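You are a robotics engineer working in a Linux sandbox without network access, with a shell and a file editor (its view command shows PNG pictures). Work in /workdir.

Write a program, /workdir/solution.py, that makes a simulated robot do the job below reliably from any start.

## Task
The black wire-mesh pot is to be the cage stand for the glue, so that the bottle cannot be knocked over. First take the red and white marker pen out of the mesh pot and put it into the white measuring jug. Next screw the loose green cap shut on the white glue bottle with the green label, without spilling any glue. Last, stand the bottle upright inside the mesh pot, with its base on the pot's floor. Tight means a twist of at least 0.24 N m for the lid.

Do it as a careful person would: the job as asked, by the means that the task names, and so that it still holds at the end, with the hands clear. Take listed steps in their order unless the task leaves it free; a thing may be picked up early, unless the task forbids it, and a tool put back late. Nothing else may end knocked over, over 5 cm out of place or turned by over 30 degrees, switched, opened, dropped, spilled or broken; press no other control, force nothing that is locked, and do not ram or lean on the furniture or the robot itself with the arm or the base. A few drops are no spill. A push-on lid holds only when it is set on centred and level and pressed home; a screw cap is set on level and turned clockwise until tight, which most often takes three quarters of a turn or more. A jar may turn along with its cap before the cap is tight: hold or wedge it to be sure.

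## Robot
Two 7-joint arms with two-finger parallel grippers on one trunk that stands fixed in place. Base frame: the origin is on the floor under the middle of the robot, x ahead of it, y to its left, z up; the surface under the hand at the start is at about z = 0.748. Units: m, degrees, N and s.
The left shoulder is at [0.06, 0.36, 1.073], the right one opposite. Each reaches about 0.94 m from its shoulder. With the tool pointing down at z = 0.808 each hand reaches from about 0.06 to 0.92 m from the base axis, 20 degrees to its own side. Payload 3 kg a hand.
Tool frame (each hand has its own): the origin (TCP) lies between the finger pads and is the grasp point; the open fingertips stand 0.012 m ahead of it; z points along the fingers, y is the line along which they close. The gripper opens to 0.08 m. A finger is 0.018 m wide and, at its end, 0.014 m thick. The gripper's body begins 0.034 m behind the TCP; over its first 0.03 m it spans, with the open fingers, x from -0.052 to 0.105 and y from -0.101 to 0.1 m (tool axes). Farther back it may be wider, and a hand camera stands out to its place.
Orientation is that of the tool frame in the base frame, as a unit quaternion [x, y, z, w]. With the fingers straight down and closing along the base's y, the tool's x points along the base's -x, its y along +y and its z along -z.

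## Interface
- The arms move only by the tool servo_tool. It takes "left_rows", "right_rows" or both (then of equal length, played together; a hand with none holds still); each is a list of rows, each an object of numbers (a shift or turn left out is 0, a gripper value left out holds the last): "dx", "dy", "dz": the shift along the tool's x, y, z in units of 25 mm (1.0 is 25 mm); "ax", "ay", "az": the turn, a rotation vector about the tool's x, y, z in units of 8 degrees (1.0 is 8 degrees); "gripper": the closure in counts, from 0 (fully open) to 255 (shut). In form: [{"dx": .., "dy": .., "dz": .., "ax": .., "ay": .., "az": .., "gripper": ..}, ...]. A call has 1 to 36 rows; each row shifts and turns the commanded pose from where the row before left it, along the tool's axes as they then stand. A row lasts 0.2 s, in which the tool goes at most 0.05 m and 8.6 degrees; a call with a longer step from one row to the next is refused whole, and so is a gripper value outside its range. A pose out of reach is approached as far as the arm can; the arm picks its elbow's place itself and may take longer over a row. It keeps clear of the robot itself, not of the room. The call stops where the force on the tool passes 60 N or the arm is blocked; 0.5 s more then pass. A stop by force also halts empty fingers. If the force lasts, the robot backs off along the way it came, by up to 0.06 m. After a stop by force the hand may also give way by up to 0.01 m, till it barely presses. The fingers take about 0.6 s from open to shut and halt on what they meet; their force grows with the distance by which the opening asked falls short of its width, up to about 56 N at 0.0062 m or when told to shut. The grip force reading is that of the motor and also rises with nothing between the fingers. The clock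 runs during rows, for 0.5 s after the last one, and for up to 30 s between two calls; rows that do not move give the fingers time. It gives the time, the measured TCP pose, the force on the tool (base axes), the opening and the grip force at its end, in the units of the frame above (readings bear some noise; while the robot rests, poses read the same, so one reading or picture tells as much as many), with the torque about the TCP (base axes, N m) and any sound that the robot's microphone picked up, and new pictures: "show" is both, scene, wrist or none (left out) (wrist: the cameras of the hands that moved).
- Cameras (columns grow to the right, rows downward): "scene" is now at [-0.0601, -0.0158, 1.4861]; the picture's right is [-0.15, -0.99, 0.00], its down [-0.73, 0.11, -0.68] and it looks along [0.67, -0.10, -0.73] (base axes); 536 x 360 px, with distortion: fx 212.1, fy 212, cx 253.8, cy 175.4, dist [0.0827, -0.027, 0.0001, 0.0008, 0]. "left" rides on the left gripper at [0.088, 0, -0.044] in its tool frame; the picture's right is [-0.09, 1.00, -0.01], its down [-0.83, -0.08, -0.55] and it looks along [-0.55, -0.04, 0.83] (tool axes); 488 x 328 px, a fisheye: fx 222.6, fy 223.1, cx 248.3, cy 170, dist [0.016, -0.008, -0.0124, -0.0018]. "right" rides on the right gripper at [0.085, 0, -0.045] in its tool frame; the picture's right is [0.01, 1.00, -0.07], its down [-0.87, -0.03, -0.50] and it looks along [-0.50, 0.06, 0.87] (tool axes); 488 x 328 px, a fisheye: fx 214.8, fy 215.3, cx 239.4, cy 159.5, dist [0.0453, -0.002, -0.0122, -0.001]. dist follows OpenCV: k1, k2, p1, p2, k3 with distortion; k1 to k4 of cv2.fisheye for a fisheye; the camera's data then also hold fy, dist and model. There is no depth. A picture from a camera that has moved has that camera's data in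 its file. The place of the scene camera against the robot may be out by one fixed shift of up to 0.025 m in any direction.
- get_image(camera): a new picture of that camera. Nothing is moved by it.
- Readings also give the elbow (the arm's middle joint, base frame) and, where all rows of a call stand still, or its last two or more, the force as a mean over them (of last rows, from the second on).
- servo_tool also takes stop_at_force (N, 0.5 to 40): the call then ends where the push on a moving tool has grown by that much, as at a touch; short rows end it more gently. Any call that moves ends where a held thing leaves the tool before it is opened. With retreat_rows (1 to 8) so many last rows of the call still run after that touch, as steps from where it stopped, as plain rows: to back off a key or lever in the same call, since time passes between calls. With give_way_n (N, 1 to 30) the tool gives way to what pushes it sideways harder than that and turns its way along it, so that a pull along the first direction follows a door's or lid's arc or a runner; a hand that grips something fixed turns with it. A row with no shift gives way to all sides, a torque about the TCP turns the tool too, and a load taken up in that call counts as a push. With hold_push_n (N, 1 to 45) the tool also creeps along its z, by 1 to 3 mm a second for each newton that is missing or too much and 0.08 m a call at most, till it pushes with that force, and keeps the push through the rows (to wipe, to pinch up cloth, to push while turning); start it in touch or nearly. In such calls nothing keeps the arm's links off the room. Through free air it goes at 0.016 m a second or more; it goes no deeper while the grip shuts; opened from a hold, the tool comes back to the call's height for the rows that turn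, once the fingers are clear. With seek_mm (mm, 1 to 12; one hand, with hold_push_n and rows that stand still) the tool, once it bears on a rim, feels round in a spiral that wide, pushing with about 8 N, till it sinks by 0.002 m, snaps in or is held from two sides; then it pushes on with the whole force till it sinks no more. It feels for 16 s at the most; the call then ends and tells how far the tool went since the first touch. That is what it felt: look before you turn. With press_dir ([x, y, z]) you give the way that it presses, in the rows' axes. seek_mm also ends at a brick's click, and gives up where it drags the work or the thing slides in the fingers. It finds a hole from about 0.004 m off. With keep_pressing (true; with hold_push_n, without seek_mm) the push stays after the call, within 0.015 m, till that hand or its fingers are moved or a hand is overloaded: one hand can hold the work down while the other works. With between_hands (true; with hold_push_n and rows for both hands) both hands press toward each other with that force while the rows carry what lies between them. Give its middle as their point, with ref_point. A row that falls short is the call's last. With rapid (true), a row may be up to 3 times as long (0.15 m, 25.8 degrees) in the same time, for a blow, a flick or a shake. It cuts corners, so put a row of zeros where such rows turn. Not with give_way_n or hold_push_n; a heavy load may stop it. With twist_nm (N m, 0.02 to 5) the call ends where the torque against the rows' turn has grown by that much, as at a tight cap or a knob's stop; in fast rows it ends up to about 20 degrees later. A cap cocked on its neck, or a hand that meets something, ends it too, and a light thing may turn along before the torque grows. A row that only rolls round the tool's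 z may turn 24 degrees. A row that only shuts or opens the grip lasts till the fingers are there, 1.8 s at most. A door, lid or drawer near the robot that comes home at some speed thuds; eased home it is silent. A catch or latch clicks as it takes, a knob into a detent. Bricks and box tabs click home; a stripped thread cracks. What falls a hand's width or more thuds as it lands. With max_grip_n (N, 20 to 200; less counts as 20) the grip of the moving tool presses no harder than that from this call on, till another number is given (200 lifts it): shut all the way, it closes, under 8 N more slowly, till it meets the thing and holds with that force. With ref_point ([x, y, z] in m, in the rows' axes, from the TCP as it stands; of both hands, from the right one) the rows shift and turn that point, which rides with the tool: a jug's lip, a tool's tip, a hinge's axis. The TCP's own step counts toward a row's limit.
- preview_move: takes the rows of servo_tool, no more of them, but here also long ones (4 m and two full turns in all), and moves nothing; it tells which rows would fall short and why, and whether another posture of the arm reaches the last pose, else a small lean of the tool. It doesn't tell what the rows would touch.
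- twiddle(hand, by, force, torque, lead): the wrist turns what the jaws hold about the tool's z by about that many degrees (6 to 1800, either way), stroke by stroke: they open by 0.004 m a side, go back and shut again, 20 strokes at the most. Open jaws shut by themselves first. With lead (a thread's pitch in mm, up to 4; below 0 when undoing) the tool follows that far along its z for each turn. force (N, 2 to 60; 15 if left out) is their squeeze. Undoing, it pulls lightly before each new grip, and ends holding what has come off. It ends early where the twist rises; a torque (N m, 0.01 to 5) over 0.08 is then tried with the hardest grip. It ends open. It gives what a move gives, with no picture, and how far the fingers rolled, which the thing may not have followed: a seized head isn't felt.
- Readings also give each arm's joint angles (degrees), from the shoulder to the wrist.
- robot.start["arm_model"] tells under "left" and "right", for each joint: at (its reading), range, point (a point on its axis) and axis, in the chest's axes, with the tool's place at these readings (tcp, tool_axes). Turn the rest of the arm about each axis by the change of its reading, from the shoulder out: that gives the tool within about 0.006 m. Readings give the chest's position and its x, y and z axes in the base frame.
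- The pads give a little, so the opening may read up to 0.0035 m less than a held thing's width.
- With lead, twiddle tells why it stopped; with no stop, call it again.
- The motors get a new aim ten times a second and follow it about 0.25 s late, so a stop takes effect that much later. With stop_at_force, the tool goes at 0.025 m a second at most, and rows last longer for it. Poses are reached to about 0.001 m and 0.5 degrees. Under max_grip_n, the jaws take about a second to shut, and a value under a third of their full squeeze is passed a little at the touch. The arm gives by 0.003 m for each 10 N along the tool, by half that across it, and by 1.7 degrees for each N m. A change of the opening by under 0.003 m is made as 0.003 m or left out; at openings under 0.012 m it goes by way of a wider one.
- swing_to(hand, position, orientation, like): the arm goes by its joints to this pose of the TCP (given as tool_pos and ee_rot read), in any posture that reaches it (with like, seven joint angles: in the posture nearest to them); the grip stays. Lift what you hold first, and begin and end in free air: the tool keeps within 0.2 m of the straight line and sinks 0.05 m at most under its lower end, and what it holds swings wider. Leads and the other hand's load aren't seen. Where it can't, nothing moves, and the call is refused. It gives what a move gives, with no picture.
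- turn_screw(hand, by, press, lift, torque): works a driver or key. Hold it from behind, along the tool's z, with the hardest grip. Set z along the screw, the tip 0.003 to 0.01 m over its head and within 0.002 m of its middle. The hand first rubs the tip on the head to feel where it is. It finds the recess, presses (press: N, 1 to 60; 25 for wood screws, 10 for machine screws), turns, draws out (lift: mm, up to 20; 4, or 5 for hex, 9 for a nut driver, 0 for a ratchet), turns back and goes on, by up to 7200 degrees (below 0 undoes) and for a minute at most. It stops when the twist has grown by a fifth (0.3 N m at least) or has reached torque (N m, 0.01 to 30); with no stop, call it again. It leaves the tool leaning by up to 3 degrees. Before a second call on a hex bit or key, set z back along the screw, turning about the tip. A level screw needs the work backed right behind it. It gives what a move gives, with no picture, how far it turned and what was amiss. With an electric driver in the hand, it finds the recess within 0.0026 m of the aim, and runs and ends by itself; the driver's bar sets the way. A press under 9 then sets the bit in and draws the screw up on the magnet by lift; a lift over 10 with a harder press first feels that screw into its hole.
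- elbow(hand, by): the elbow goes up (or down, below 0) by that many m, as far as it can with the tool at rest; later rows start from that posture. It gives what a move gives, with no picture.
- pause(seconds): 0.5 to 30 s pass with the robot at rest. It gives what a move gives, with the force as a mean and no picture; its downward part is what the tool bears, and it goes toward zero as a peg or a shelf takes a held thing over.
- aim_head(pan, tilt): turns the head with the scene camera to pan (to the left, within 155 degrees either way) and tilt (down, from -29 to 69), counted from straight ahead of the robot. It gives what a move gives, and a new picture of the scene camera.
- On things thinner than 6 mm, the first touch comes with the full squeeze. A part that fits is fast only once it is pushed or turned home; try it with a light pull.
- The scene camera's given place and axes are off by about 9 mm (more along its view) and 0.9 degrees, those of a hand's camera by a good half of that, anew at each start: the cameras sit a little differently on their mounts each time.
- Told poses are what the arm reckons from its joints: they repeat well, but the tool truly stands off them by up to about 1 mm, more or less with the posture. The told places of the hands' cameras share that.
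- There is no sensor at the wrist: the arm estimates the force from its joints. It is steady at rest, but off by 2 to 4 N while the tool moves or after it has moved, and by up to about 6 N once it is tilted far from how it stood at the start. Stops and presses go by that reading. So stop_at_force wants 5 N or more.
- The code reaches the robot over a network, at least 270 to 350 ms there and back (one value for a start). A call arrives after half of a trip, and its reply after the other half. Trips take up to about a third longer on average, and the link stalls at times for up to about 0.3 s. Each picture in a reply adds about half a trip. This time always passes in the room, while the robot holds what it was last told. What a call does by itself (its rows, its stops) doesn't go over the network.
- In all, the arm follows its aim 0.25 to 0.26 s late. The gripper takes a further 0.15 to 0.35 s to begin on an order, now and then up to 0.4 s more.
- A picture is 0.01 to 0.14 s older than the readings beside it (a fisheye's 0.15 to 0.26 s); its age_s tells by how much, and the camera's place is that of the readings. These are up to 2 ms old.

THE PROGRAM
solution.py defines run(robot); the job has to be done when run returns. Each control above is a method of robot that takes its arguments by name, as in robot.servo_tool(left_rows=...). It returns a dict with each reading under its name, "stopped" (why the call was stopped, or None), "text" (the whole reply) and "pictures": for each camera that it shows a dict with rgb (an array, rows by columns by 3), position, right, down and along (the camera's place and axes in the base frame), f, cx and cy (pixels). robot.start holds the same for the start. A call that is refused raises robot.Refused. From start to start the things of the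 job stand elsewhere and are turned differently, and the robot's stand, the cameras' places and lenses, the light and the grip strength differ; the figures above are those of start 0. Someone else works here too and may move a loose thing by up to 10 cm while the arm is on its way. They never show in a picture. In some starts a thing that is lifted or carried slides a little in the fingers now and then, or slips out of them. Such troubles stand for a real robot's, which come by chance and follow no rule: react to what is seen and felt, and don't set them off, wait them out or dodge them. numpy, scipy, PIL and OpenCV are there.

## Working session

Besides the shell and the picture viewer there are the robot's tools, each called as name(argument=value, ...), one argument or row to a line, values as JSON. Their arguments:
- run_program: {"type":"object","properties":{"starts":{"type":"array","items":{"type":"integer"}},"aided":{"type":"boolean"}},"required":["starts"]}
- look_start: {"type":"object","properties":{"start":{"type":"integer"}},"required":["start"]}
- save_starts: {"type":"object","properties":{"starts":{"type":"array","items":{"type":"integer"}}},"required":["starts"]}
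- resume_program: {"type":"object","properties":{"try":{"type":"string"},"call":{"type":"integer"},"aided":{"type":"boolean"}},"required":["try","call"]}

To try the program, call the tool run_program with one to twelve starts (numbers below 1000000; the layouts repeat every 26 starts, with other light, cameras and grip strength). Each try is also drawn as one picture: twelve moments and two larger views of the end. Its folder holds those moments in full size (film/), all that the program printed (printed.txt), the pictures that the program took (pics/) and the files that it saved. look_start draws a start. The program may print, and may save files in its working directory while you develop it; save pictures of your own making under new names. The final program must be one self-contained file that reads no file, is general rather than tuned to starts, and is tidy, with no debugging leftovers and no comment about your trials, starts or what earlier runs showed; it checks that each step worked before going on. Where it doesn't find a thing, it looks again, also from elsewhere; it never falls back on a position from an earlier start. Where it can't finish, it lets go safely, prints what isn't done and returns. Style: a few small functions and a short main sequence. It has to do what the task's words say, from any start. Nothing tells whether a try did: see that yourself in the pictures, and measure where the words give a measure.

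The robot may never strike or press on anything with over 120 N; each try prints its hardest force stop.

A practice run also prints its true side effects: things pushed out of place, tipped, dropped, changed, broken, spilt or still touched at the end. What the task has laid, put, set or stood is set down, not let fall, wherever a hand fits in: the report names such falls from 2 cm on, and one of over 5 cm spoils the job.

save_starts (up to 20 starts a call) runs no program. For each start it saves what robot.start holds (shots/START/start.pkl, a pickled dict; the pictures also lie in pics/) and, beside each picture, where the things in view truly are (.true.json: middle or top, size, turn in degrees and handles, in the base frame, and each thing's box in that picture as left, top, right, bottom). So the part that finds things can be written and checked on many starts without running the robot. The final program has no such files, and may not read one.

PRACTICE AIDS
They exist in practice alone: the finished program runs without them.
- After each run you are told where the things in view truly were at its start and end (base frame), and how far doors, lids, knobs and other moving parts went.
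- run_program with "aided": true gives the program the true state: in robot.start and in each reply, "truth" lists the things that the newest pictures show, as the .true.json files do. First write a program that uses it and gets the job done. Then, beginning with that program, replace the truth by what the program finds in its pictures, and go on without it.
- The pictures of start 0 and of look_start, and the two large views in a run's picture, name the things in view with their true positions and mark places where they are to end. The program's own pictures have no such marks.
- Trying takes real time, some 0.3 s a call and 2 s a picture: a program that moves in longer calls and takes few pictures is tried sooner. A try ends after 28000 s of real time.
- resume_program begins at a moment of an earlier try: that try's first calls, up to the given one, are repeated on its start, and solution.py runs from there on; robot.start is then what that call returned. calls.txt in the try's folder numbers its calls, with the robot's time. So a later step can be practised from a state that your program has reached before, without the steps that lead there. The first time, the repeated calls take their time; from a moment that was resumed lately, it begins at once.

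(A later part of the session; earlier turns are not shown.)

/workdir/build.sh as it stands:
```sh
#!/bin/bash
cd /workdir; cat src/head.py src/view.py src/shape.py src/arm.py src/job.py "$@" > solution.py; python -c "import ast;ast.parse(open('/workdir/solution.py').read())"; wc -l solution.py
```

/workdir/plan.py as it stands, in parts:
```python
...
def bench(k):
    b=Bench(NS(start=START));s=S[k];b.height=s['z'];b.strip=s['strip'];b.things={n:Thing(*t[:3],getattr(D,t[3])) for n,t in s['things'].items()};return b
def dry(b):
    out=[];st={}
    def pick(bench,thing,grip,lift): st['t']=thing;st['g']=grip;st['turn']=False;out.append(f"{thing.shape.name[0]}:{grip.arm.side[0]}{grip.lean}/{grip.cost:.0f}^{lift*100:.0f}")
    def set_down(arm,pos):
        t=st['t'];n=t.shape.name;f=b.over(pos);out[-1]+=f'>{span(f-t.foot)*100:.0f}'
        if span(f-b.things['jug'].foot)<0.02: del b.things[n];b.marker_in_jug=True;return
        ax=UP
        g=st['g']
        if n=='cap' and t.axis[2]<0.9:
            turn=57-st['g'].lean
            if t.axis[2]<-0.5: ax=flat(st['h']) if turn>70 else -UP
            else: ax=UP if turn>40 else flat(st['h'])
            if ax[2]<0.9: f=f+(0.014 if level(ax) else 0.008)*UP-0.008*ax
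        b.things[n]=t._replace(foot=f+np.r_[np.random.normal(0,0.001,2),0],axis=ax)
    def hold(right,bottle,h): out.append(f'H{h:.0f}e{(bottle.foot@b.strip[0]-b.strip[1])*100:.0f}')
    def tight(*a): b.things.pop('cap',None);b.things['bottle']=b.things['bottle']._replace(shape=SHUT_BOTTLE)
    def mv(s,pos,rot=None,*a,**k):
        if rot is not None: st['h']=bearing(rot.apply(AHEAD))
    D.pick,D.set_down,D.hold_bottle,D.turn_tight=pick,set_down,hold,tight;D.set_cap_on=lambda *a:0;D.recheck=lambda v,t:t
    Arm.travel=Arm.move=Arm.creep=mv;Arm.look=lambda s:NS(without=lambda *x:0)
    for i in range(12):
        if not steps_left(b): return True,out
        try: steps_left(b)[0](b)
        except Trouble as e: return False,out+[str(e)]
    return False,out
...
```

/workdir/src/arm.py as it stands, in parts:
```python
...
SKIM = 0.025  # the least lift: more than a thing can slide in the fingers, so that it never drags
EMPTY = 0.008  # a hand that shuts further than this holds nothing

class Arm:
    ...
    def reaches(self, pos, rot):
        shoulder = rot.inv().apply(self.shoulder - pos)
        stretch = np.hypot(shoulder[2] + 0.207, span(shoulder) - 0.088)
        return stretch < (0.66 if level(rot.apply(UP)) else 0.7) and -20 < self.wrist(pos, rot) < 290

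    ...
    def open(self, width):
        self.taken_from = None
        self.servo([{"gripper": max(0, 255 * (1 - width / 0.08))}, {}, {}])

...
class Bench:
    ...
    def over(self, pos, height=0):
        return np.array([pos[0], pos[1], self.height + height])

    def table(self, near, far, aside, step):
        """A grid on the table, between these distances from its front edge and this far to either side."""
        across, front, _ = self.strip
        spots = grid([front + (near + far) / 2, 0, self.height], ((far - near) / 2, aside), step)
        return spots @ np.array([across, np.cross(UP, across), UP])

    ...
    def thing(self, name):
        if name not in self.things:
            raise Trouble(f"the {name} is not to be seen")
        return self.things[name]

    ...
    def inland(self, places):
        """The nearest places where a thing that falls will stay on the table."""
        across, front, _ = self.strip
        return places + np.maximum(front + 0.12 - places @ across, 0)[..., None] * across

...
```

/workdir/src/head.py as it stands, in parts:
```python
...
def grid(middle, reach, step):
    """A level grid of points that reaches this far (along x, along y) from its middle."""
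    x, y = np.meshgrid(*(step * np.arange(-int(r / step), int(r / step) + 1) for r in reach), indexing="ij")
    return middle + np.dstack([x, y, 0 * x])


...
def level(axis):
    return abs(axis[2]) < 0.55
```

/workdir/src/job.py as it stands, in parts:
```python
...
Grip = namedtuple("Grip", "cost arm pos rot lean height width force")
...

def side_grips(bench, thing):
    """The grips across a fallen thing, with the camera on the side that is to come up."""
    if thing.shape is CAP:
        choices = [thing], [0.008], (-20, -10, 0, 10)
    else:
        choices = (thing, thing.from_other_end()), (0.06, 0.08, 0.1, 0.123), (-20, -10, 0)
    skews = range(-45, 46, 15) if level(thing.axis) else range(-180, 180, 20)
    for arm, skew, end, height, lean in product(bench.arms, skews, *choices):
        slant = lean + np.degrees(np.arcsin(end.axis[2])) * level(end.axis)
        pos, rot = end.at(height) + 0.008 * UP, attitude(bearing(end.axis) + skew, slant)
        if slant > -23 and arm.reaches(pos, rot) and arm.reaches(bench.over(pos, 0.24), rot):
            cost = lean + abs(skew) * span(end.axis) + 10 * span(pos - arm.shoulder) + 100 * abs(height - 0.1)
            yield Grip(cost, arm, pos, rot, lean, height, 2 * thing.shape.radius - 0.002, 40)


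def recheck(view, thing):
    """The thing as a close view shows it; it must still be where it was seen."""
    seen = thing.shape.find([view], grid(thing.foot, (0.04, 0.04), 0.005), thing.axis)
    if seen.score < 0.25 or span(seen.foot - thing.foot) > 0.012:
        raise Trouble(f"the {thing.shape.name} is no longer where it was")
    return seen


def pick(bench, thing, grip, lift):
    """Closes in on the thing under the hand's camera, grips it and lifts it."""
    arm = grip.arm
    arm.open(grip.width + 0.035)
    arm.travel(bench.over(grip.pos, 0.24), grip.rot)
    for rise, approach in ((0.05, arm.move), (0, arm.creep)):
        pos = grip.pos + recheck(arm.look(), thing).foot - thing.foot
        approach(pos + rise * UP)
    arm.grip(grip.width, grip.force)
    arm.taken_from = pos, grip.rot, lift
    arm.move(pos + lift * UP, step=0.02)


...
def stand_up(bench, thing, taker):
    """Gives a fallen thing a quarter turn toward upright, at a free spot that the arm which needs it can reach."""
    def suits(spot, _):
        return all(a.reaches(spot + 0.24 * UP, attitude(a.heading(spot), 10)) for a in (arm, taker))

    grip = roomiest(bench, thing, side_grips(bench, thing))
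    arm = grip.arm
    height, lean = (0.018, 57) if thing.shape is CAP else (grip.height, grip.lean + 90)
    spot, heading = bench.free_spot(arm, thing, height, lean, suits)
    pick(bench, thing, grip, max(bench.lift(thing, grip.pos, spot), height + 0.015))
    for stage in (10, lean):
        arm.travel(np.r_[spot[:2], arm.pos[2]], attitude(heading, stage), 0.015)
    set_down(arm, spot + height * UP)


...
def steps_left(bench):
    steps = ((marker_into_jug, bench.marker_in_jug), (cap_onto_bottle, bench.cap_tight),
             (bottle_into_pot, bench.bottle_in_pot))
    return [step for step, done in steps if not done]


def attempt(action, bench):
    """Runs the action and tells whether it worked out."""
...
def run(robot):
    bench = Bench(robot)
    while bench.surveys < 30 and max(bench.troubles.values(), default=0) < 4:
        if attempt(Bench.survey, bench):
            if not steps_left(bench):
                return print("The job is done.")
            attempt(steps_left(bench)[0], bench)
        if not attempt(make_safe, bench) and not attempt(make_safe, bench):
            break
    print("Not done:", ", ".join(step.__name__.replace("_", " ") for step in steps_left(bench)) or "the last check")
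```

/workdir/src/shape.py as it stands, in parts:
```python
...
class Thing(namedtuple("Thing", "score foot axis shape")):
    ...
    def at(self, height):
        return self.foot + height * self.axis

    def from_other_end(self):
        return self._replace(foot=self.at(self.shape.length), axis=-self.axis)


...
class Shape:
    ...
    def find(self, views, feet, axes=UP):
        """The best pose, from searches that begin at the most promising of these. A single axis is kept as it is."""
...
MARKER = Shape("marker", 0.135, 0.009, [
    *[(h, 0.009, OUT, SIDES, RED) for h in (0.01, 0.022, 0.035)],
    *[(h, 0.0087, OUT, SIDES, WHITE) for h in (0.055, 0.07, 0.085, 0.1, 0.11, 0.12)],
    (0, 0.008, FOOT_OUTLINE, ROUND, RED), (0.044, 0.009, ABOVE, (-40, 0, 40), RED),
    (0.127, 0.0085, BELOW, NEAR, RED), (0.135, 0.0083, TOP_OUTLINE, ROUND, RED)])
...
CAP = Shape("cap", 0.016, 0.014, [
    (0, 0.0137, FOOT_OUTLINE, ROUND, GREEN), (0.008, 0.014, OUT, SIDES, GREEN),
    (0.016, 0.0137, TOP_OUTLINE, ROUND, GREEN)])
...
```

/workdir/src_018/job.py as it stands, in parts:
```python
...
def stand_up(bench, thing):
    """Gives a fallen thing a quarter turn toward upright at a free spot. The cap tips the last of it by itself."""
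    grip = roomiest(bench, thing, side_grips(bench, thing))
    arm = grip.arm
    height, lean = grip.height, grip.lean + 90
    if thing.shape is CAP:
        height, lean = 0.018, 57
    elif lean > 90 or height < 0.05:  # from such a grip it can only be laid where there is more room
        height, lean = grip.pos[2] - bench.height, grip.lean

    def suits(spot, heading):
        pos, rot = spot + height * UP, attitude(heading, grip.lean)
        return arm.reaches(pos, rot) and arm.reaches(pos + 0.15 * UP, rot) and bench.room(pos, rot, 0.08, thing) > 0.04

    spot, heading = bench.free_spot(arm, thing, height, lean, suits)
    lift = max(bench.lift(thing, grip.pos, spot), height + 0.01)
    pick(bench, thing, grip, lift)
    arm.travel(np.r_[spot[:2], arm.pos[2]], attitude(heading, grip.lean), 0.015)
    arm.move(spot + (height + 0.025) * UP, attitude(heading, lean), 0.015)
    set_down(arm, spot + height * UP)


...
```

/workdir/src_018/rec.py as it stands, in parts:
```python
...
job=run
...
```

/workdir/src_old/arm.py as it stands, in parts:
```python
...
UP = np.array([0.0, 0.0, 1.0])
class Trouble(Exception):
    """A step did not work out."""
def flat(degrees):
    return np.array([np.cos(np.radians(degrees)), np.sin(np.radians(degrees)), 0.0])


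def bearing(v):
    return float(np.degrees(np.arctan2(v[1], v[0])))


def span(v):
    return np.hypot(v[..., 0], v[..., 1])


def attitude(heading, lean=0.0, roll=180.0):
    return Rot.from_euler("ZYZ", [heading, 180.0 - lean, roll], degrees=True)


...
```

View /workdir/v/a.png

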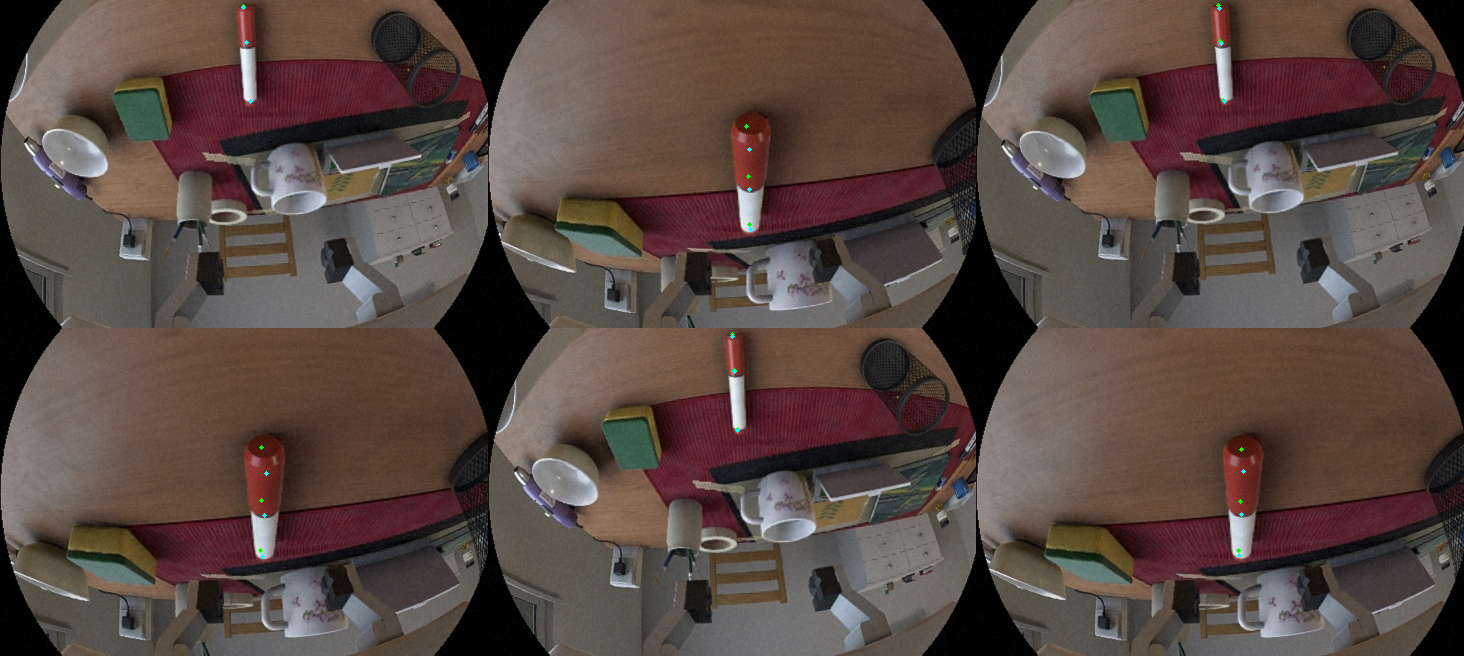

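```bash
cd /workdir && python - <<'E'
s=open('src/job.py').read()
a=s.index("def side_grips");b=s.index("def pick")
s=s[:a]+'''def side_grips(bench, thing):
    """The grips across a fallen thing, with the camera on the side that is to come up."""
    ends, heights = [thing], [CAP.length / 2]
    if thing.shape is MARKER:
        ends, heights = (thing, thing.from_other_end()), (0.012, 0.035, 0.06, 0.08, 0.1, 0.123)
    skews = range(-45, 46, 15) if level(thing.axis) else range(-180, 180, 20)
    for arm, end, height, skew, lean in product(bench.arms, ends, heights, skews, (-20, -10, 0, 15, 30, 45)):
        slant = lean + np.degrees(np.arcsin(end.axis[2])) * level(end.axis)
        pos, rot = end.at(height) + 0.008 * UP, attitude(bearing(end.axis) + skew, slant)
        if -23 < slant < 50 and arm.reaches(pos, rot) and arm.reaches(bench.over(pos, 0.24), rot):
            cost = lean + abs(skew) * span(end.axis) + 10 * span(pos - arm.shoulder) + 100 * abs(height - 0.1)
            grip = Grip(cost, arm, pos, rot, lean, height, 2 * thing.shape.radius - 0.002, 40)
            yield grip if can_upend(grip) else grip._replace(cost=cost + 60)


def can_upend(grip):
    """Whether the hand stays clear of the table when it stands the thing up from this grip."""
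    return grip.lean <= 0 and grip.height > 0.05


def recheck(view, thing):
    """The thing, shifted across its axis to where a close view shows it. It must not have been moved."""
    seen = thing.shape.find([view], grid(thing.foot, (0.04, 0.04), 0.005), thing.axis)
    foot = seen.at((thing.foot - seen.foot) @ thing.axis)
    if seen.score < 0.25 or span(foot - thing.foot) > 0.012:
        raise Trouble(f"the {thing.shape.name} is no longer where it was")
    return thing._replace(foot=np.r_[foot[:2], thing.foot[2]])


'''+s[b:]
s=s.replace('''    height, lean = (0.018, 57) if thing.shape is CAP else (grip.height, grip.lean + 90)
''','''    height, lean = grip.height, grip.lean + 90
    if not can_upend(grip):  # the cap tips the rest of the way by itself; the marker is only laid where there is room
        height, lean = 0.018, 57 if thing.shape is CAP else grip.lean
''')
s=s.replace('''            attempt(steps_left(bench)[0], bench)
''','''            if attempt(steps_left(bench)[0], bench):
                bench.troubles.clear()
''').replace("bench.surveys < 30","bench.surveys < 40")
open('src/job.py','w').write(s)
s=open('src/arm.py').read()
s=s.replace("front + 0.12 - places","front + INLAND - places").replace("EMPTY = 0.008","INLAND = 0.14  # from the table's edge, where a thing that falls will stay on the table\nEMPTY = 0.008").replace('"""The nearest places where a thing that falls will stay on the table."""','"""The nearest places that are well away from the table\'s edge."""')
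open('src/arm.py','w').write(s)
s=open('plan.py').read()
s=s.replace("        if n=='cap' and t.axis[2]<0.9:","        if n=='marker' and level(t.axis) and not can_upend(g): ax=flat(st['h']);f=f+t.shape.radius*UP-g.height*ax\n        if n=='cap' and t.axis[2]<0.9:")
s=s.replace("def dry(b):","def dry(b,only=False):").replace("if not steps_left(b): return","if not steps_left(b) or only and b.marker_in_jug: return")
open('plan.py','w').write(s)
E
cat > plan3.py <<'E'
from plan import *
from collections import Counter
for inl in map(float,sys.argv[1:]):
    D.INLAND=inl;rng=np.random.default_rng(1);C=Counter();F=[]
    for k in list(S)*8:
        b=bench(k);T=b.things;a,f,_=b.strip;m=b.over(T['marker'].foot);j=T['jug'].foot
        W=[m,b.inland(m),b.inland(j),j];P=np.vstack([np.linspace(p,q,int(span(p-q)/0.002),endpoint=False) for p,q in zip(W,W[1:])])
        P=P[(span(P-j)>0.055)&(span(P-T['pot'].foot)>0.035)];w=len(P)*0.002/200
        while True:
            an=rng.uniform(0,360);p=P[rng.integers(len(P))]+flat(an)*max(0.05,rng.normal(0.1,0.03));d=flat(an+rng.normal(0,25))
            if all(span(p+d*x-o.foot)>0.01+{'jug':0.048,'handle':-1}.get(n,o.shape.radius) for x in(-0.065,-0.03,0,0.03,0.065) for n,o in T.items() if n!='marker'): break
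        if p@a<f: C['floor']+=w;continue
        T['marker']=T['marker']._replace(foot=p-d*0.067+0.009*UP,axis=d)
        T0={n:(t.foot,t.axis,t.shape.length,t.shape.radius) for n,t in T.items()};ok,o=dry(b,True);ok or F.append(('lm',k,T0,o));C[f'ok{len(o)}' if ok else o[-1]]+=w
    print(inl,round(sum(C.values()),3),{k:round(v,3) for k,v in C.items()},flush=True);pickle.dump(F,open(f'fail_{inl}.pkl','wb'))
E
python plan3.py 0.10 0.14 & python plan3.py 0.12 0.17; wait
```

```text
0.1 0.209 {'floor': 0.011, 'ok2': 0.159, 'no hand gets at the marker': 0.035, 'ok3': 0.005}
0.12 0.221 {'ok2': 0.172, 'no hand gets at the marker': 0.039, 'ok3': 0.008, 'floor': 0.003}
0.17 0.28 {'ok2': 0.21, 'no hand gets at the marker': 0.06, 'ok3': 0.008, 'there is no free spot for the marker': 0.002}
0.14 0.239 {'ok2': 0.192, 'no hand gets at the marker': 0.039, 'floor': 0.002, 'there is no free spot for the marker': 0.001, 'ok3': 0.006}
```

```bash
cd /workdir && cat build.sh && wc -l src/*.py && cat src/head.py src/view.py src/shape.py
```

```text
#!/bin/bash
cd /workdir; cat src/head.py src/view.py src/shape.py src/arm.py src/job.py "$@" > solution.py; python -c "import ast;ast.parse(open('/workdir/solution.py').read())"; wc -l solution.py
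  138 src/aided.py
  225 src/arm.py
   56 src/head.py
   32 src/inj.py
  292 src/job.py
   61 src/rec.py
  163 src/shape.py
  114 src/view.py
   13 src/x.py
 1094 total
"""Puts the marker into the jug, screws the cap onto the glue bottle and stands the bottle in the mesh pot.

The hand cameras survey the table before every action, and the next action follows from what they show. So each step
is checked, and a thing that was moved or has slipped is taken up again from wherever it now is.
"""
from collections import Counter, namedtuple
from copy import copy
from itertools import combinations, product

import cv2
import numpy as np
from scipy.optimize import least_squares
from scipy.spatial.transform import Rotation as Rot

AHEAD, LEFT, UP = np.eye(3)


class Trouble(Exception):
    """An action did not work out."""


# ---------------------------------------------------------------- geometry

def flat(degrees):
    return np.array([np.cos(np.radians(degrees)), np.sin(np.radians(degrees)), 0.0])


def compass(step):
    return np.array([flat(degrees) for degrees in range(0, 360, step)])


def bearing(v):
    return np.degrees(np.arctan2(v[1], v[0]))


def span(v):
    return np.hypot(v[..., 0], v[..., 1])


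def unit(v):
    return v / (np.linalg.norm(v, axis=-1, keepdims=True) + 1e-12)


def grid(middle, reach, step):
    """A level grid of points that reaches this far (along x, along y) from its middle."""
    x, y = np.meshgrid(*(step * np.arange(-int(r / step), int(r / step) + 1) for r in reach), indexing="ij")
    return middle + np.dstack([x, y, 0 * x])


def attitude(heading, lean=0, roll=0):
    """The tool pointing down with its camera toward `heading`, then leant that way, then rolled."""
    return Rot.from_euler("ZYZ", [heading, 180 - lean, 180 + roll], degrees=True)


def level(axis):
    return abs(axis[2]) < 0.55


# ---------------------------------------------------------------- pictures

def sample(image, pixels):
    return cv2.remap(image, np.float32(pixels), None, cv2.INTER_LINEAR)


class View:
    """A hand camera's picture, as log colours and a fourth channel that is zero where the hand is in the way."""

    def __init__(self, picture, arm):
        self.picture, self.arm = picture, arm
        self.focus = np.array([picture["f"], picture["fy"]])
        self.middle = np.array([picture["cx"], picture["cy"]])
        self.lens = np.array([*picture["dist"][::-1], 1])
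        self.place()
        rgb = np.float32(picture["rgb"]) + 12
        rays = self.rays(np.indices(rgb.shape[1::-1]).T)
        eye, way = arm.rot.inv().apply(self.pos - arm.pos), rays @ arm.rot.as_matrix()
        hit = eye + way * (eye[0] / np.maximum(-way[..., :1], 1e-3))
        finger = (hit[..., 2] < 0.024) & (abs(abs(hit[..., 1]) - arm.width / 2 - 0.012) < 0.016 + arm.width / 10)
        clear = ~finger & (hit[..., 2] > -0.024) & (rays @ self.axes[:, 2] > np.cos(1.02))
        self.image = np.float32(np.dstack([np.log(rgb / np.median(rgb[clear])), clear]))

    def place(self):
        """Corrects the camera's told place by the arm's `mount`: a shift and a turn in the camera's own axes."""
        axes = np.column_stack([self.picture[key] for key in ("right", "down", "along")])
        self.pos = self.picture["position"] + axes @ self.arm.mount[:3]
        self.axes = axes @ Rot.from_rotvec(self.arm.mount[3:]).as_matrix()

    def project(self, points):
        q = (points - self.pos) @ self.axes
        side = span(q) + 1e-9
        angle = np.minimum(np.arctan2(side, q[..., 2]), 1.3)
        return self.middle + self.focus * q[..., :2] * (angle * np.polyval(self.lens, angle ** 2) / side)[..., None]

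    def rays(self, pixels):
        q = (pixels - self.middle) / self.focus
        angles = np.linspace(0, 1.3, 200)
        angle = np.interp(span(q), angles * np.polyval(self.lens, angles ** 2), angles)[..., None]
        return np.concatenate([unit(q) * np.sin(angle), np.cos(angle)], -1) @ self.axes.T

    def colours(self, points):
        return sample(self.image, self.project(points))

    def without(self, top, length, radius):
        """This view with an upright cylinder blanked out, so that what it hides does not count."""
        rims = np.vstack([top - depth * UP + radius * compass(20) for depth in (0, length)])
        view = copy(self)
        view.image = cv2.fillConvexPoly(self.image.copy(), cv2.convexHull(np.int32(self.project(rims))), 0)
        return view


def texture(view, plane):
    """The picture laid on the table's plane with its contrast evened out, and the part of it that is of use."""
    laid = view.colours(plane)
    grey = cv2.GaussianBlur(laid[..., :3].mean(2), (0, 0), 0.9)
    grey -= cv2.GaussianBlur(grey, (0, 0), 6)
    grey /= np.sqrt(cv2.GaussianBlur(grey ** 2, (0, 0), 8)) + 0.02
    usable = (laid[..., 3] > 0.99) & (unit(view.pos - plane)[..., 2] > 0.6)
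    return np.uint8(np.clip(128 + 50 * grey, 0, 255)), cv2.erode(np.uint8(usable), np.ones((21, 21)))


def tie_points(views, height):
    """(view, view, pixels, pixels) for the spots on the table that two of the views share."""
    plane = np.float32(grid([0.85, -0.05, height], (0.36, 0.7), 0.0015))
    laid = [(view, *texture(view, plane)) for view in views]
    for (one, a, usable_a), (other, b, usable_b) in combinations(laid, 2):
        here = cv2.goodFeaturesToTrack(a, 150, 0.05, 10, mask=usable_a & usable_b, blockSize=9)
        if here is None:
            continue
        there, _, misfit = cv2.calcOpticalFlowPyrLK(a, b, here, None, winSize=(19, 19), maxLevel=2)
        back = cv2.calcOpticalFlowPyrLK(b, a, there, None, winSize=(19, 19), maxLevel=2)[0]
        good = (span(back - here) < 0.4) & (misfit < 16)
        if good.any():
            yield one, other, one.project(sample(plane, here)[good]), other.project(sample(plane, there)[good])


def calibrate(left, right, views, height):
    """Sets the cameras' mounts so that the views agree on the table, and returns the table's height."""
    ties = list(tie_points(views, height))
    if sum(len(pixels) for *_, pixels in ties) < 100:
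        raise Trouble("too little of the table is to be seen")

    def misfit(x):
        left.mount, right.mount = x[:6], x[6:12]
        for view in views:
            view.place()
        gaps = []
        for one, other, here, there in ties:
            a, b = (rays / rays[:, 2:] for rays in (one.rays(here), other.rays(there)))
            gap = one.pos + a * (x[12] - one.pos[2]) - other.pos - b * (x[12] - other.pos[2])
            gaps += [np.cross(gap, unit(a - b))[:, 2], (gap * unit(a - b)).sum(1)]
        return np.r_[np.concatenate(gaps) / 0.0006, x[:12] / np.tile(np.repeat([0.004, 0.006], 3), 2)]

    x = np.r_[left.mount, right.mount, height]
    for scale in (5, 1):
        x = least_squares(misfit, x, loss="cauchy", f_scale=scale, x_scale=0.003, max_nfev=30).x
    misfit(x)
    return x[12]


def bare_strip(views, height):
    """The bare wood between the table's front edge and the mat: the way across it, and where it begins and ends."""
    strips = []
    for turn in range(-20, 21):
        plane = grid([0.72, 0, height], (0.3, 0.35), 0.005) @ np.array([flat(turn), flat(turn + 90), UP])
        rise = np.gradient(np.median([view.colours(plane)[..., 1] for view in views], axis=(0, 2)))
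        across = plane[:, 0] @ flat(turn)
        front = np.argmax(rise[:len(rise) // 2])
        back = front + np.argmin(rise[front:])
        strips.append((rise[front] - rise[back], flat(turn), across[front], across[back]))
    return max(strips, key=lambda strip: strip[0])[1:]


# ---------------------------------------------------------------- the things

# A colour weighs log red, green and blue and adds an offset; the sum is positive on that colour.
WHITE, BLACK, SHADE = (-0.3, 0, 1, 0.15), (-1, 0, 0.4, 0.3), (0, -1, 0, 2)
GREEN, RED = (-1.3, 1, 0, 0.05), (1, -1, 0, -0.2)
OUT, IN, ABOVE, BELOW, TOP_OUTLINE, FOOT_OUTLINE = (1, 0), (-1, 0), (0, 1), (0, -1), (0.7, 0.7), (0.7, -0.7)
SIDES, NEAR, ROUND = (-90, 90), range(-60, 61, 30), range(10, 360, 30)


class Thing(namedtuple("Thing", "score foot axis shape")):
    """A shape where it was seen."""

    def at(self, height):
        return self.foot + height * self.axis

    def from_other_end(self):
        return self._replace(foot=self.at(self.shape.length), axis=-self.axis)


def likeliest(*things):
    return max(things, key=lambda thing: thing.score)


class Shape:
    """A round body, known by its edges: (height, radius, way to the outer side, degrees from the camera, colour)."""

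    def __init__(self, name, length, radius, edges):
        self.name, self.length, self.radius = name, length, radius
        table = [[h, r, *way, *flat(a)[:2], *colour] for h, r, way, angles, colour in edges for a in angles]
        h, r, dr, dh, cos, sin, *colour = np.float32(table).T
        self.edge, self.outward = np.c_[r * cos, r * sin, h], np.c_[dr * cos, dr * sin, dh]
        self.colour, self.no_outline_from = np.transpose(colour), dr * dh * cos
        self.on_flank = (h > 0.005) & (h < length - 0.005) & (length > 10 * radius)

    def match(self, views, feet, axes, gap=0.0015):
        """How well (1 at best) the views show the edges, for each of these poses."""
        total, seen = np.zeros(len(feet)), np.full(len(feet), 0.2)
        feet, axes = np.float32(np.broadcast_arrays(feet, axes))
        for view in views:
            sight = view.pos - feet - axes * self.length / 2
            distance = np.linalg.norm(sight, axis=1)
            near = np.flatnonzero((span(sight) < 0.42) & (sight @ view.axes[:, 2] < -0.5 * distance))
            for k in (near[i:i + 2000] for i in range(0, len(near), 2000)):
                across, along = unit(np.cross(axes[k], sight[k])), (sight[k] * axes[k]).sum(1) / distance[k]
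                frame = np.stack([np.cross(across, axes[k]), across, axes[k]], 1)
                edge = feet[k, None] + self.edge @ frame
                step = self.outward @ frame * np.maximum(gap, 0.005 * distance[k])[:, None, None]
                inner, outer = view.colours(edge - step), view.colours(edge + step)
                weight = inner[..., 3] * outer[..., 3] * (0.35 / distance[k, None]) ** 2
                weight *= (np.outer(along, self.no_outline_from) <= 0) & ~np.outer(abs(along) > 0.96, self.on_flank)
                inner, outer = (np.einsum("ijk,jk->ij", side, self.colour) / 0.15 for side in (inner, outer))
                total[k] += (weight * (np.tanh(inner - outer) + np.clip(inner, -1, 0))).mean(1)
                seen[k] += weight.mean(1)
        return total / seen

    def settle(self, views, foot, axis, turnable):
        """The best pose near this one that has its lower end at the same height."""
        random, half = np.random.default_rng(0), self.length / 2
        middle = foot + axis * half
        for spread in (0.003, 0.002, 0.0013, 0.0008, 0.0005, 0.0003):
            shifts, turns = random.normal(0, spread, (2, 150, 3))
            axes = unit(axis + turnable * turns / half)
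            shifts[:, 2] = (abs(axes[:, 2]) - abs(axis[2])) * half
            best = np.argsort(-self.match(views, middle + shifts - axes * half, axes, spread))[:8]
            middle, axis = middle + shifts[best].mean(0), unit(axes[best].mean(0))
        foot = middle - axis * half
        return Thing(self.match(views, foot[None], axis)[0], foot, axis, self)

    def find(self, views, feet, axes=UP):
        """The best pose, from searches that begin at the most promising of these. A single axis is kept as it is."""
        turnable = axes.ndim > 1
        feet, axes = (a.reshape(-1, 3) for a in np.broadcast_arrays(feet, axes))
        scores, found = self.match(views, feet, axes, 0.003), []
        for _ in range(5):
            k = np.argmax(scores)
            found.append(self.settle(views, feet[k], axes[k], turnable))
            scores[span(feet - feet[k]) < 0.01] = -2
        return likeliest(*found)

    def find_either_way(self, views, ends, axes=UP):
        return likeliest(self.find(views, ends, axes), self.find(views, ends + self.length * axes, -axes))

    def find_lying(self, views, table, slope=0):
        axes = unit(compass(12 if self.length > 0.1 else 40) + slope * UP)
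        middles = table + (self.radius + abs(axes[0, 2]) * self.length / 2) * UP
        return self.find(views, middles[..., None, :] - axes * self.length / 2, axes)


MARKER = Shape("marker", 0.135, 0.009, [
    *[(h, 0.009, OUT, SIDES, RED) for h in (0.01, 0.022, 0.035)],
    *[(h, 0.0087, OUT, SIDES, WHITE) for h in (0.055, 0.07, 0.085, 0.1, 0.11, 0.12)],
    (0, 0.008, FOOT_OUTLINE, ROUND, RED), (0.044, 0.009, ABOVE, (-40, 0, 40), RED),
    (0.127, 0.0085, BELOW, NEAR, RED), (0.135, 0.0083, TOP_OUTLINE, ROUND, RED)])
MARKER_END = Shape("marker", 0.135, 0.009, [
    (0.085, 0.0087, OUT, SIDES, WHITE), (0.127, 0.0085, FOOT_OUTLINE, NEAR, RED), (0.13, 0.0087, OUT, SIDES, RED),
    (0.135, 0.0085, TOP_OUTLINE, range(5, 360, 15), RED)])
POT = Shape("pot", 0.098, 0.04, [
    (0.096, 0.0402, OUT, ROUND, BLACK), (0.096, 0.0362, IN, ROUND, BLACK), (0.003, 0.04, OUT, ROUND, BLACK),
    *[(h, 0.039, OUT, SIDES, BLACK) for h in (0.015, 0.03, 0.045)]])
JUG = Shape("jug", 0.145, 0.07, [(0.145, 0.0613, OUT, range(0, 360, 12), WHITE)])
HANDLE = Shape("handle", 0.145, 0.025, [(h, 0.008, OUT, ROUND, WHITE) for h in (0.07, 0.1, 0.13)])
BODY = [(0.002, 0.023, FOOT_OUTLINE, ROUND, WHITE),
        *[(h, 0.024, OUT, SIDES, WHITE) for h in (0.008, 0.078, 0.086, 0.094)]]
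COLLAR = [(0.1205, 0.014, FOOT_OUTLINE, range(-90, 91, 30), GREEN)]
BOTTLE_BODY = Shape("bottle", 0.138, 0.024, BODY)
OPEN_BOTTLE = Shape("bottle", 0.138, 0.024, BODY + COLLAR + [
    (0.122, 0.0112, IN, NEAR, GREEN), (0.133, 0.0112, OUT, SIDES, WHITE), (0.138, 0.0096, OUT, ROUND, BLACK)])
SHUT_BOTTLE = Shape("bottle", 0.142, 0.024, BODY + COLLAR + [
    (0.133, 0.014, OUT, SIDES, GREEN), (0.142, 0.0137, TOP_OUTLINE, range(5, 360, 15), GREEN)])
CAP = Shape("cap", 0.016, 0.014, [
    (0, 0.0137, FOOT_OUTLINE, ROUND, GREEN), (0.008, 0.014, OUT, SIDES, GREEN),
    (0.016, 0.0137, TOP_OUTLINE, ROUND, GREEN)])
CAP_HOLLOW = Shape("hollow", 0.016, 0.014, [(0.016, 0.011, OUT, ROUND, SHADE)])
FLOOR = 0.004 * UP  # of the pot and of the jug, over the table


def find_marker(views, table, pot):
    """The marker: standing, leaning in the pot, lying, or propped on something."""
    marker = likeliest(MARKER.find_either_way(views, table + FLOOR / 2), MARKER.find_either_way(
        views, pot.foot + 2 * FLOOR - 0.025 * compass(6), unit(UP + 0.55 * compass(6))))
    for slope in (0, 0.35, -0.35):
        if marker.score < 0.45:
            marker = likeliest(marker, MARKER.find_lying(views, table, slope))
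    return marker


def find_bottle(views, table, pot):
    return likeliest(OPEN_BOTTLE.find(views, table), SHUT_BOTTLE.find(views, table),
                     SHUT_BOTTLE.find(views, grid(pot.foot + FLOOR, (0.012, 0.012), 0.004)))


def find_cap(views, table):
    """The loose cap, with its foot at its open end."""
    cap = CAP.find(views, table)
    if cap.score < 0.75:
        cap = likeliest(cap, CAP.find_lying(views, table))
    other = cap.from_other_end()
    at_top, at_foot = (CAP_HOLLOW.match([view for view in views if unit(view.pos - end.foot) @ end.axis > 0.25],
                                        end.foot[None], end.axis)[0] for end in (cap, other))
    return other if at_top > (at_foot if level(cap.axis) else 0.5) else cap


def red_inside(views, jug):
    """Whether the marker's red shows in the jug's mouth."""
    mouth = grid(jug.at(JUG.length), (0.052, 0.052), 0.002)
    seen = [view.colours(mouth)[span(mouth - jug.foot) < 0.052] for view in views if span(view.pos - jug.foot) < 0.42]
    return any(np.mean((colours @ RED > 0.2) * colours[:, 3]) > 0.004 for colours in seen)


def find_things(views, table):
    """The things of the job by their names, as far as the views show them."""
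    jug = JUG.find(views, table)
    past_jug = [view.without(jug.at(JUG.length), JUG.length, 0.056) for view in views]
    pot = POT.find(past_jug, table)
    bottle = find_bottle(past_jug, table, pot)
    found = [(jug, 0.45), (HANDLE.find(views, jug.foot + 0.088 * compass(6)), -2), (pot, 0.33), (bottle, 0.4)]
    if not red_inside(views, jug):
        found.append((find_marker(past_jug, table, pot), 0.4))
    if bottle.shape is OPEN_BOTTLE:
        found.append((find_cap(past_jug, table), 0.65))
    return {thing.shape.name: thing for thing, least in found if thing.score > least}
```

```bash
cd /workdir && cat src/arm.py
```

```text
# ---------------------------------------------------------------- the robot

FREE_AIR = 0.32  # over the table, where a hand can swing about
SKIM = 0.025  # the least lift: more than a thing can slide in the fingers, so that it never drags
INLAND = 0.14  # from the table's edge, where a thing that falls will stay on the table
EMPTY = 0.008  # a hand that shuts further than this holds nothing


class Arm:
    """One arm, with its hand and its camera."""

    def __init__(self, robot, side):
        self.robot, self.side, self.reply = robot, side, robot.start
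        self.sign = 1 if side == "left" else -1
        self.shoulder = np.add(robot.start["arm_model"][side]["point"][0], robot.start["chest position"])
        self.mount = np.zeros(6)
        self.taken_from = None

    pos = property(lambda self: np.array(self.reply[self.side + "_tool_pos"]))
    rot = property(lambda self: Rot.from_quat(self.reply[self.side + "_ee_rot"]))
    width = property(lambda self: self.reply[self.side + "_gripper_width"])

    def heading(self, pos, wrist=15):
        """The heading at this place with the wrist turned so far from straight out."""
        return bearing(pos - self.shoulder) + self.sign * wrist

    def wrist(self, pos, rot):
        return (self.sign * (bearing(rot.apply(AHEAD)) - self.heading(pos, 0)) + 45) % 360 - 45

    def reaches(self, pos, rot):
        shoulder = rot.inv().apply(self.shoulder - pos)
        stretch = np.hypot(shoulder[2] + 0.207, span(shoulder) - 0.088)
        return stretch < (0.66 if level(rot.apply(UP)) else 0.7) and -20 < self.wrist(pos, rot) < 290

    def call(self, control, **arguments):
        try:
            return getattr(self.robot, control)(**arguments)
        except self.robot.Refused as refusal:
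            raise Trouble(refusal)

    def look(self):
        return View(self.call("get_image", camera=self.side)["pictures"][self.side], self)

    def servo(self, rows, **options):
        """Plays the rows, and returns why they were stopped, if they were."""
        for i in range(0, len(rows), 36):
            self.reply = self.call("servo_tool", **{self.side + "_rows": rows[i:i + 36]}, **options)
            stopped = self.reply["stopped"]
            if self.taken_from and (self.width < EMPTY or "left the tool" in str(stopped)):
                self.taken_from = None
                raise Trouble(f"a thing slipped out of the {self.side} hand at {self.pos}")
            if stopped:
                return stopped

    def line(self, pos, rot, step, **options):
        """Goes straight toward a pose, and returns why it stopped short, if it did."""
        shift, spin = pos - self.pos, (self.rot.inv() * rot).as_rotvec(degrees=True)
        n = int(max(np.linalg.norm(shift) / step, np.linalg.norm(spin) / 8)) + 1
        turned = self.rot * Rot.from_rotvec(np.outer(range(n), spin / n), degrees=True)
        rows = [dict(zip(("dx", "dy", "dz", "ax", "ay", "az"), np.r_[local / 0.025, spin / n / 8].tolist()))
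                for local in turned.inv().apply(shift / n)]
        return self.servo(rows + [{}, {}], **options)

    def move(self, pos, rot=None, step=0.04, **options):
        rot = self.rot if rot is None else rot
        for slack in (0.0015, 0.005):
            stopped = self.line(pos, rot, step, **options)
            if stopped:
                raise Trouble(stopped)
            if np.linalg.norm(pos - self.pos) < slack:
                return
        raise Trouble(f"the {self.side} hand does not get to {pos.round(2)}")

    def creep(self, pos):
        """A slow move close to things, which gives up if it meets any."""
        self.move(pos, step=0.005, stop_at_force=10)

    def touch(self, pos):
        """Goes down toward a place and tells whether the hand came to bear; a stop counts once it recurs."""
        start = np.inf
        while start - self.pos[2] > 0.002:
            start = self.pos[2]
            if not self.line(pos, self.rot, 0.003, stop_at_force=6):
                return False
        return True

    def travel(self, pos, rot, step=0.04):
        """A straight move that may turn the hand by any amount."""
        turn = self.sign * (self.wrist(pos, rot) - self.wrist(self.pos, self.rot))
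        if abs(turn) > 100:
            self.move((self.pos + pos) / 2, Rot.from_rotvec(turn / 2 * UP, degrees=True) * self.rot, step)
        self.move(pos, rot, step)

    def swing(self, pos, rot):
        """A move through free air that ends with the elbow up."""
        posture = [45, 25, 0, 110, -125, 60, -30] if level(rot.apply(UP)) else [-10, 0, 0, 120, 0, 60, -160]
        self.reply = self.call("swing_to", hand=self.side, position=pos.tolist(), orientation=rot.as_quat().tolist(),
                               like=posture)
        self.move(pos, rot)

    def open(self, width):
        self.taken_from = None
        self.servo([{"gripper": max(0, 255 * (1 - width / 0.08))}, {}, {}])

    def shut(self, force):
        self.servo([{"gripper": 255}, {}, {}], max_grip_n=force)

    def grip(self, width, force):
        self.shut(force)
        if abs(self.width - width) > 0.004:
            raise Trouble(f"the {self.side} hand shut to {self.width:.3f} m, not to {width:.3f} m")

    def let_go(self):
        """Opens the hand and draws it back along its fingers."""
        self.open(self.width + 0.025)
        self.move(self.pos - 0.048 * self.rot.apply(UP), step=0.015)


def box(x, y, z):
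    return np.array(list(product(*(np.linspace(a, b, int((b - a) / 0.015) + 2) for a, b in (x, y, z)))))


HAND = np.vstack([box((-0.03, 0.03), (-0.102, 0.102), (-0.11, -0.034)),
                  box((-0.052, 0.105), (-0.022, 0.022), (-0.09, -0.036)),
                  box((-0.045, 0.045), (-0.045, 0.045), (-0.26, -0.11))])
WRIST = box((-0.05, 0.05), (-0.05, 0.05), (-0.26, -0.16))
FINGER = box((-0.009, 0.009), (0, 0.018), (-0.034, 0.012))


class Bench:
    """The two arms, what they have seen of the table, and how far the job has got."""

    def __init__(self, robot):
        self.arms = self.left, self.right = Arm(robot, "left"), Arm(robot, "right")
        self.first_views = [View(robot.start["pictures"][arm.side], arm) for arm in self.arms]
        self.height, self.strip, self.things = 0.748, None, {}
        self.marker_in_jug = self.cap_tight = self.bottle_in_pot = False
        self.surveys, self.troubles = 0, Counter()

    def over(self, pos, height=0):
        return np.array([pos[0], pos[1], self.height + height])

    def table(self, near, far, aside, step):
        """A grid on the table, between these distances from its front edge and this far to either side."""
        across, front, _ = self.strip
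        spots = grid([front + (near + far) / 2, 0, self.height], ((far - near) / 2, aside), step)
        return spots @ np.array([across, np.cross(UP, across), UP])

    def survey(self):
        """Looks the table over with both hands, each time from slightly other places."""
        views = []
        self.surveys += 1
        self.park(self.left)
        for arm in (self.right, self.left):
            for x, y, z, lean, roll in ((0.72, 0.38, 0.3, 28, 0), (0.74, 0.1, 0.3, 10, 15), (0.68, 0.38, 0.32, 0, 90),
                                        (0.52, 0.1, 0.33, 10, 180), (0.55, 0.38, 0.33, -15, 180)):
                pos = self.over((x, arm.sign * y - 0.04), z) + 0.02 * flat(130 * self.surveys - 40)
                arm.travel(pos, attitude(0, lean, -arm.sign * roll))
                views.append(arm.look())
            self.park(arm)
        if self.strip is None:
            self.height = calibrate(*self.arms, self.first_views + views, self.height)
            self.strip = bare_strip(views, self.height)
        self.things = find_things(views, self.table(0, 0.36, 0.7, 0.005))
        self.marker_in_jug = red_inside(views, self.thing("jug"))
        bottle = self.thing("bottle")
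        self.cap_tight &= bottle.shape is SHUT_BOTTLE
        self.bottle_in_pot &= span(bottle.foot - self.thing("pot").foot) < 0.02

    def thing(self, name):
        if name not in self.things:
            raise Trouble(f"the {name} is not to be seen")
        return self.things[name]

    def others(self, thing):
        return [other for name, other in self.things.items() if name != thing.shape.name]

    def room(self, arm, pos, rot, opening, thing):
        """The gap between the hand at this pose and all things but the one that it handles."""
        finger = FINGER + opening / 2 * LEFT
        wrist = WRIST + 0.088 * unit(rot.inv().apply(arm.shoulder - pos) * [1, 1, 0])
        points, gaps = pos + rot.apply(np.vstack([HAND, wrist, finger, finger * [1, -1, 1]])), []
        for other in self.others(thing):
            offset, half = points - other.at(other.shape.length / 2), other.shape.length / 2
            beside = np.linalg.norm(np.cross(offset, other.axis), axis=1) - other.shape.radius
            gaps.append(np.maximum(beside, abs(offset @ other.axis) - half).min())
        return min(gaps)

    def lift(self, thing, *way):
        """How high the thing has to be carried to pass over all that stands on its way, or on that of a low hand."""
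        middle, lifts = thing.at(thing.shape.length / 2), [SKIM]
        for other in self.others(thing):
            gaps = span(np.linspace([middle, *way[:-1]], way, 40) - other.foot) - other.shape.radius
            if gaps.min() < (0.115 if middle[2] < self.height + 0.03 else np.clip(gaps[0, 0] - 0.001, 0, 0.045)):
                lifts.append(other.shape.length + 0.03)
        return max(lifts)

    def inland(self, places):
        """The nearest places that are well away from the table's edge."""
        across, front, _ = self.strip
        return places + np.maximum(front + INLAND - places @ across, 0)[..., None] * across

    def free_spot(self, arm, thing, height, lean, suits=lambda spot, heading: True):
        """A bare spot near the thing and off the edge, with a heading, where the arm can hold the thing that way."""
        across, front, back = self.strip
        spots = grid(self.over(thing.foot), (0.35, 0.6), 0.01)
        spots = spots[(spots @ across > front + 0.035) & (spots @ across < back - 0.03) & (abs(spots @ LEFT) < 0.47)]
        costs = span(spots - thing.foot) + 2 * span(self.inland(spots) - spots)
        for spot, wrist in product(spots[np.argsort(costs)], (35, 45, 55, 28)):
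            heading, pos = arm.heading(spot, wrist), spot + height * UP
            rot = attitude(heading, lean)
            if (arm.reaches(pos, rot) and arm.reaches(spot + FREE_AIR * UP, rot) and suits(spot, heading)
                    and all(self.room(arm, pos + rot.apply(UP) * d, rot, 0.08, thing) > 0.025 for d in (0.01, -0.08))):
                return spot, heading
        raise Trouble(f"there is no free spot for the {thing.shape.name}")

    def park(self, arm):
        """Raises the hand as far as the arm allows, and swings it aside."""
        arm.line(self.over(arm.pos, FREE_AIR), arm.rot, 0.04)
        if arm.pos[2] < self.height + 0.21:
            raise Trouble(f"the {arm.side} hand does not get clear")
        arm.open(0.08)
        arm.swing(self.over((0.55, 0.43 * arm.sign), FREE_AIR), attitude(30 * arm.sign))
```

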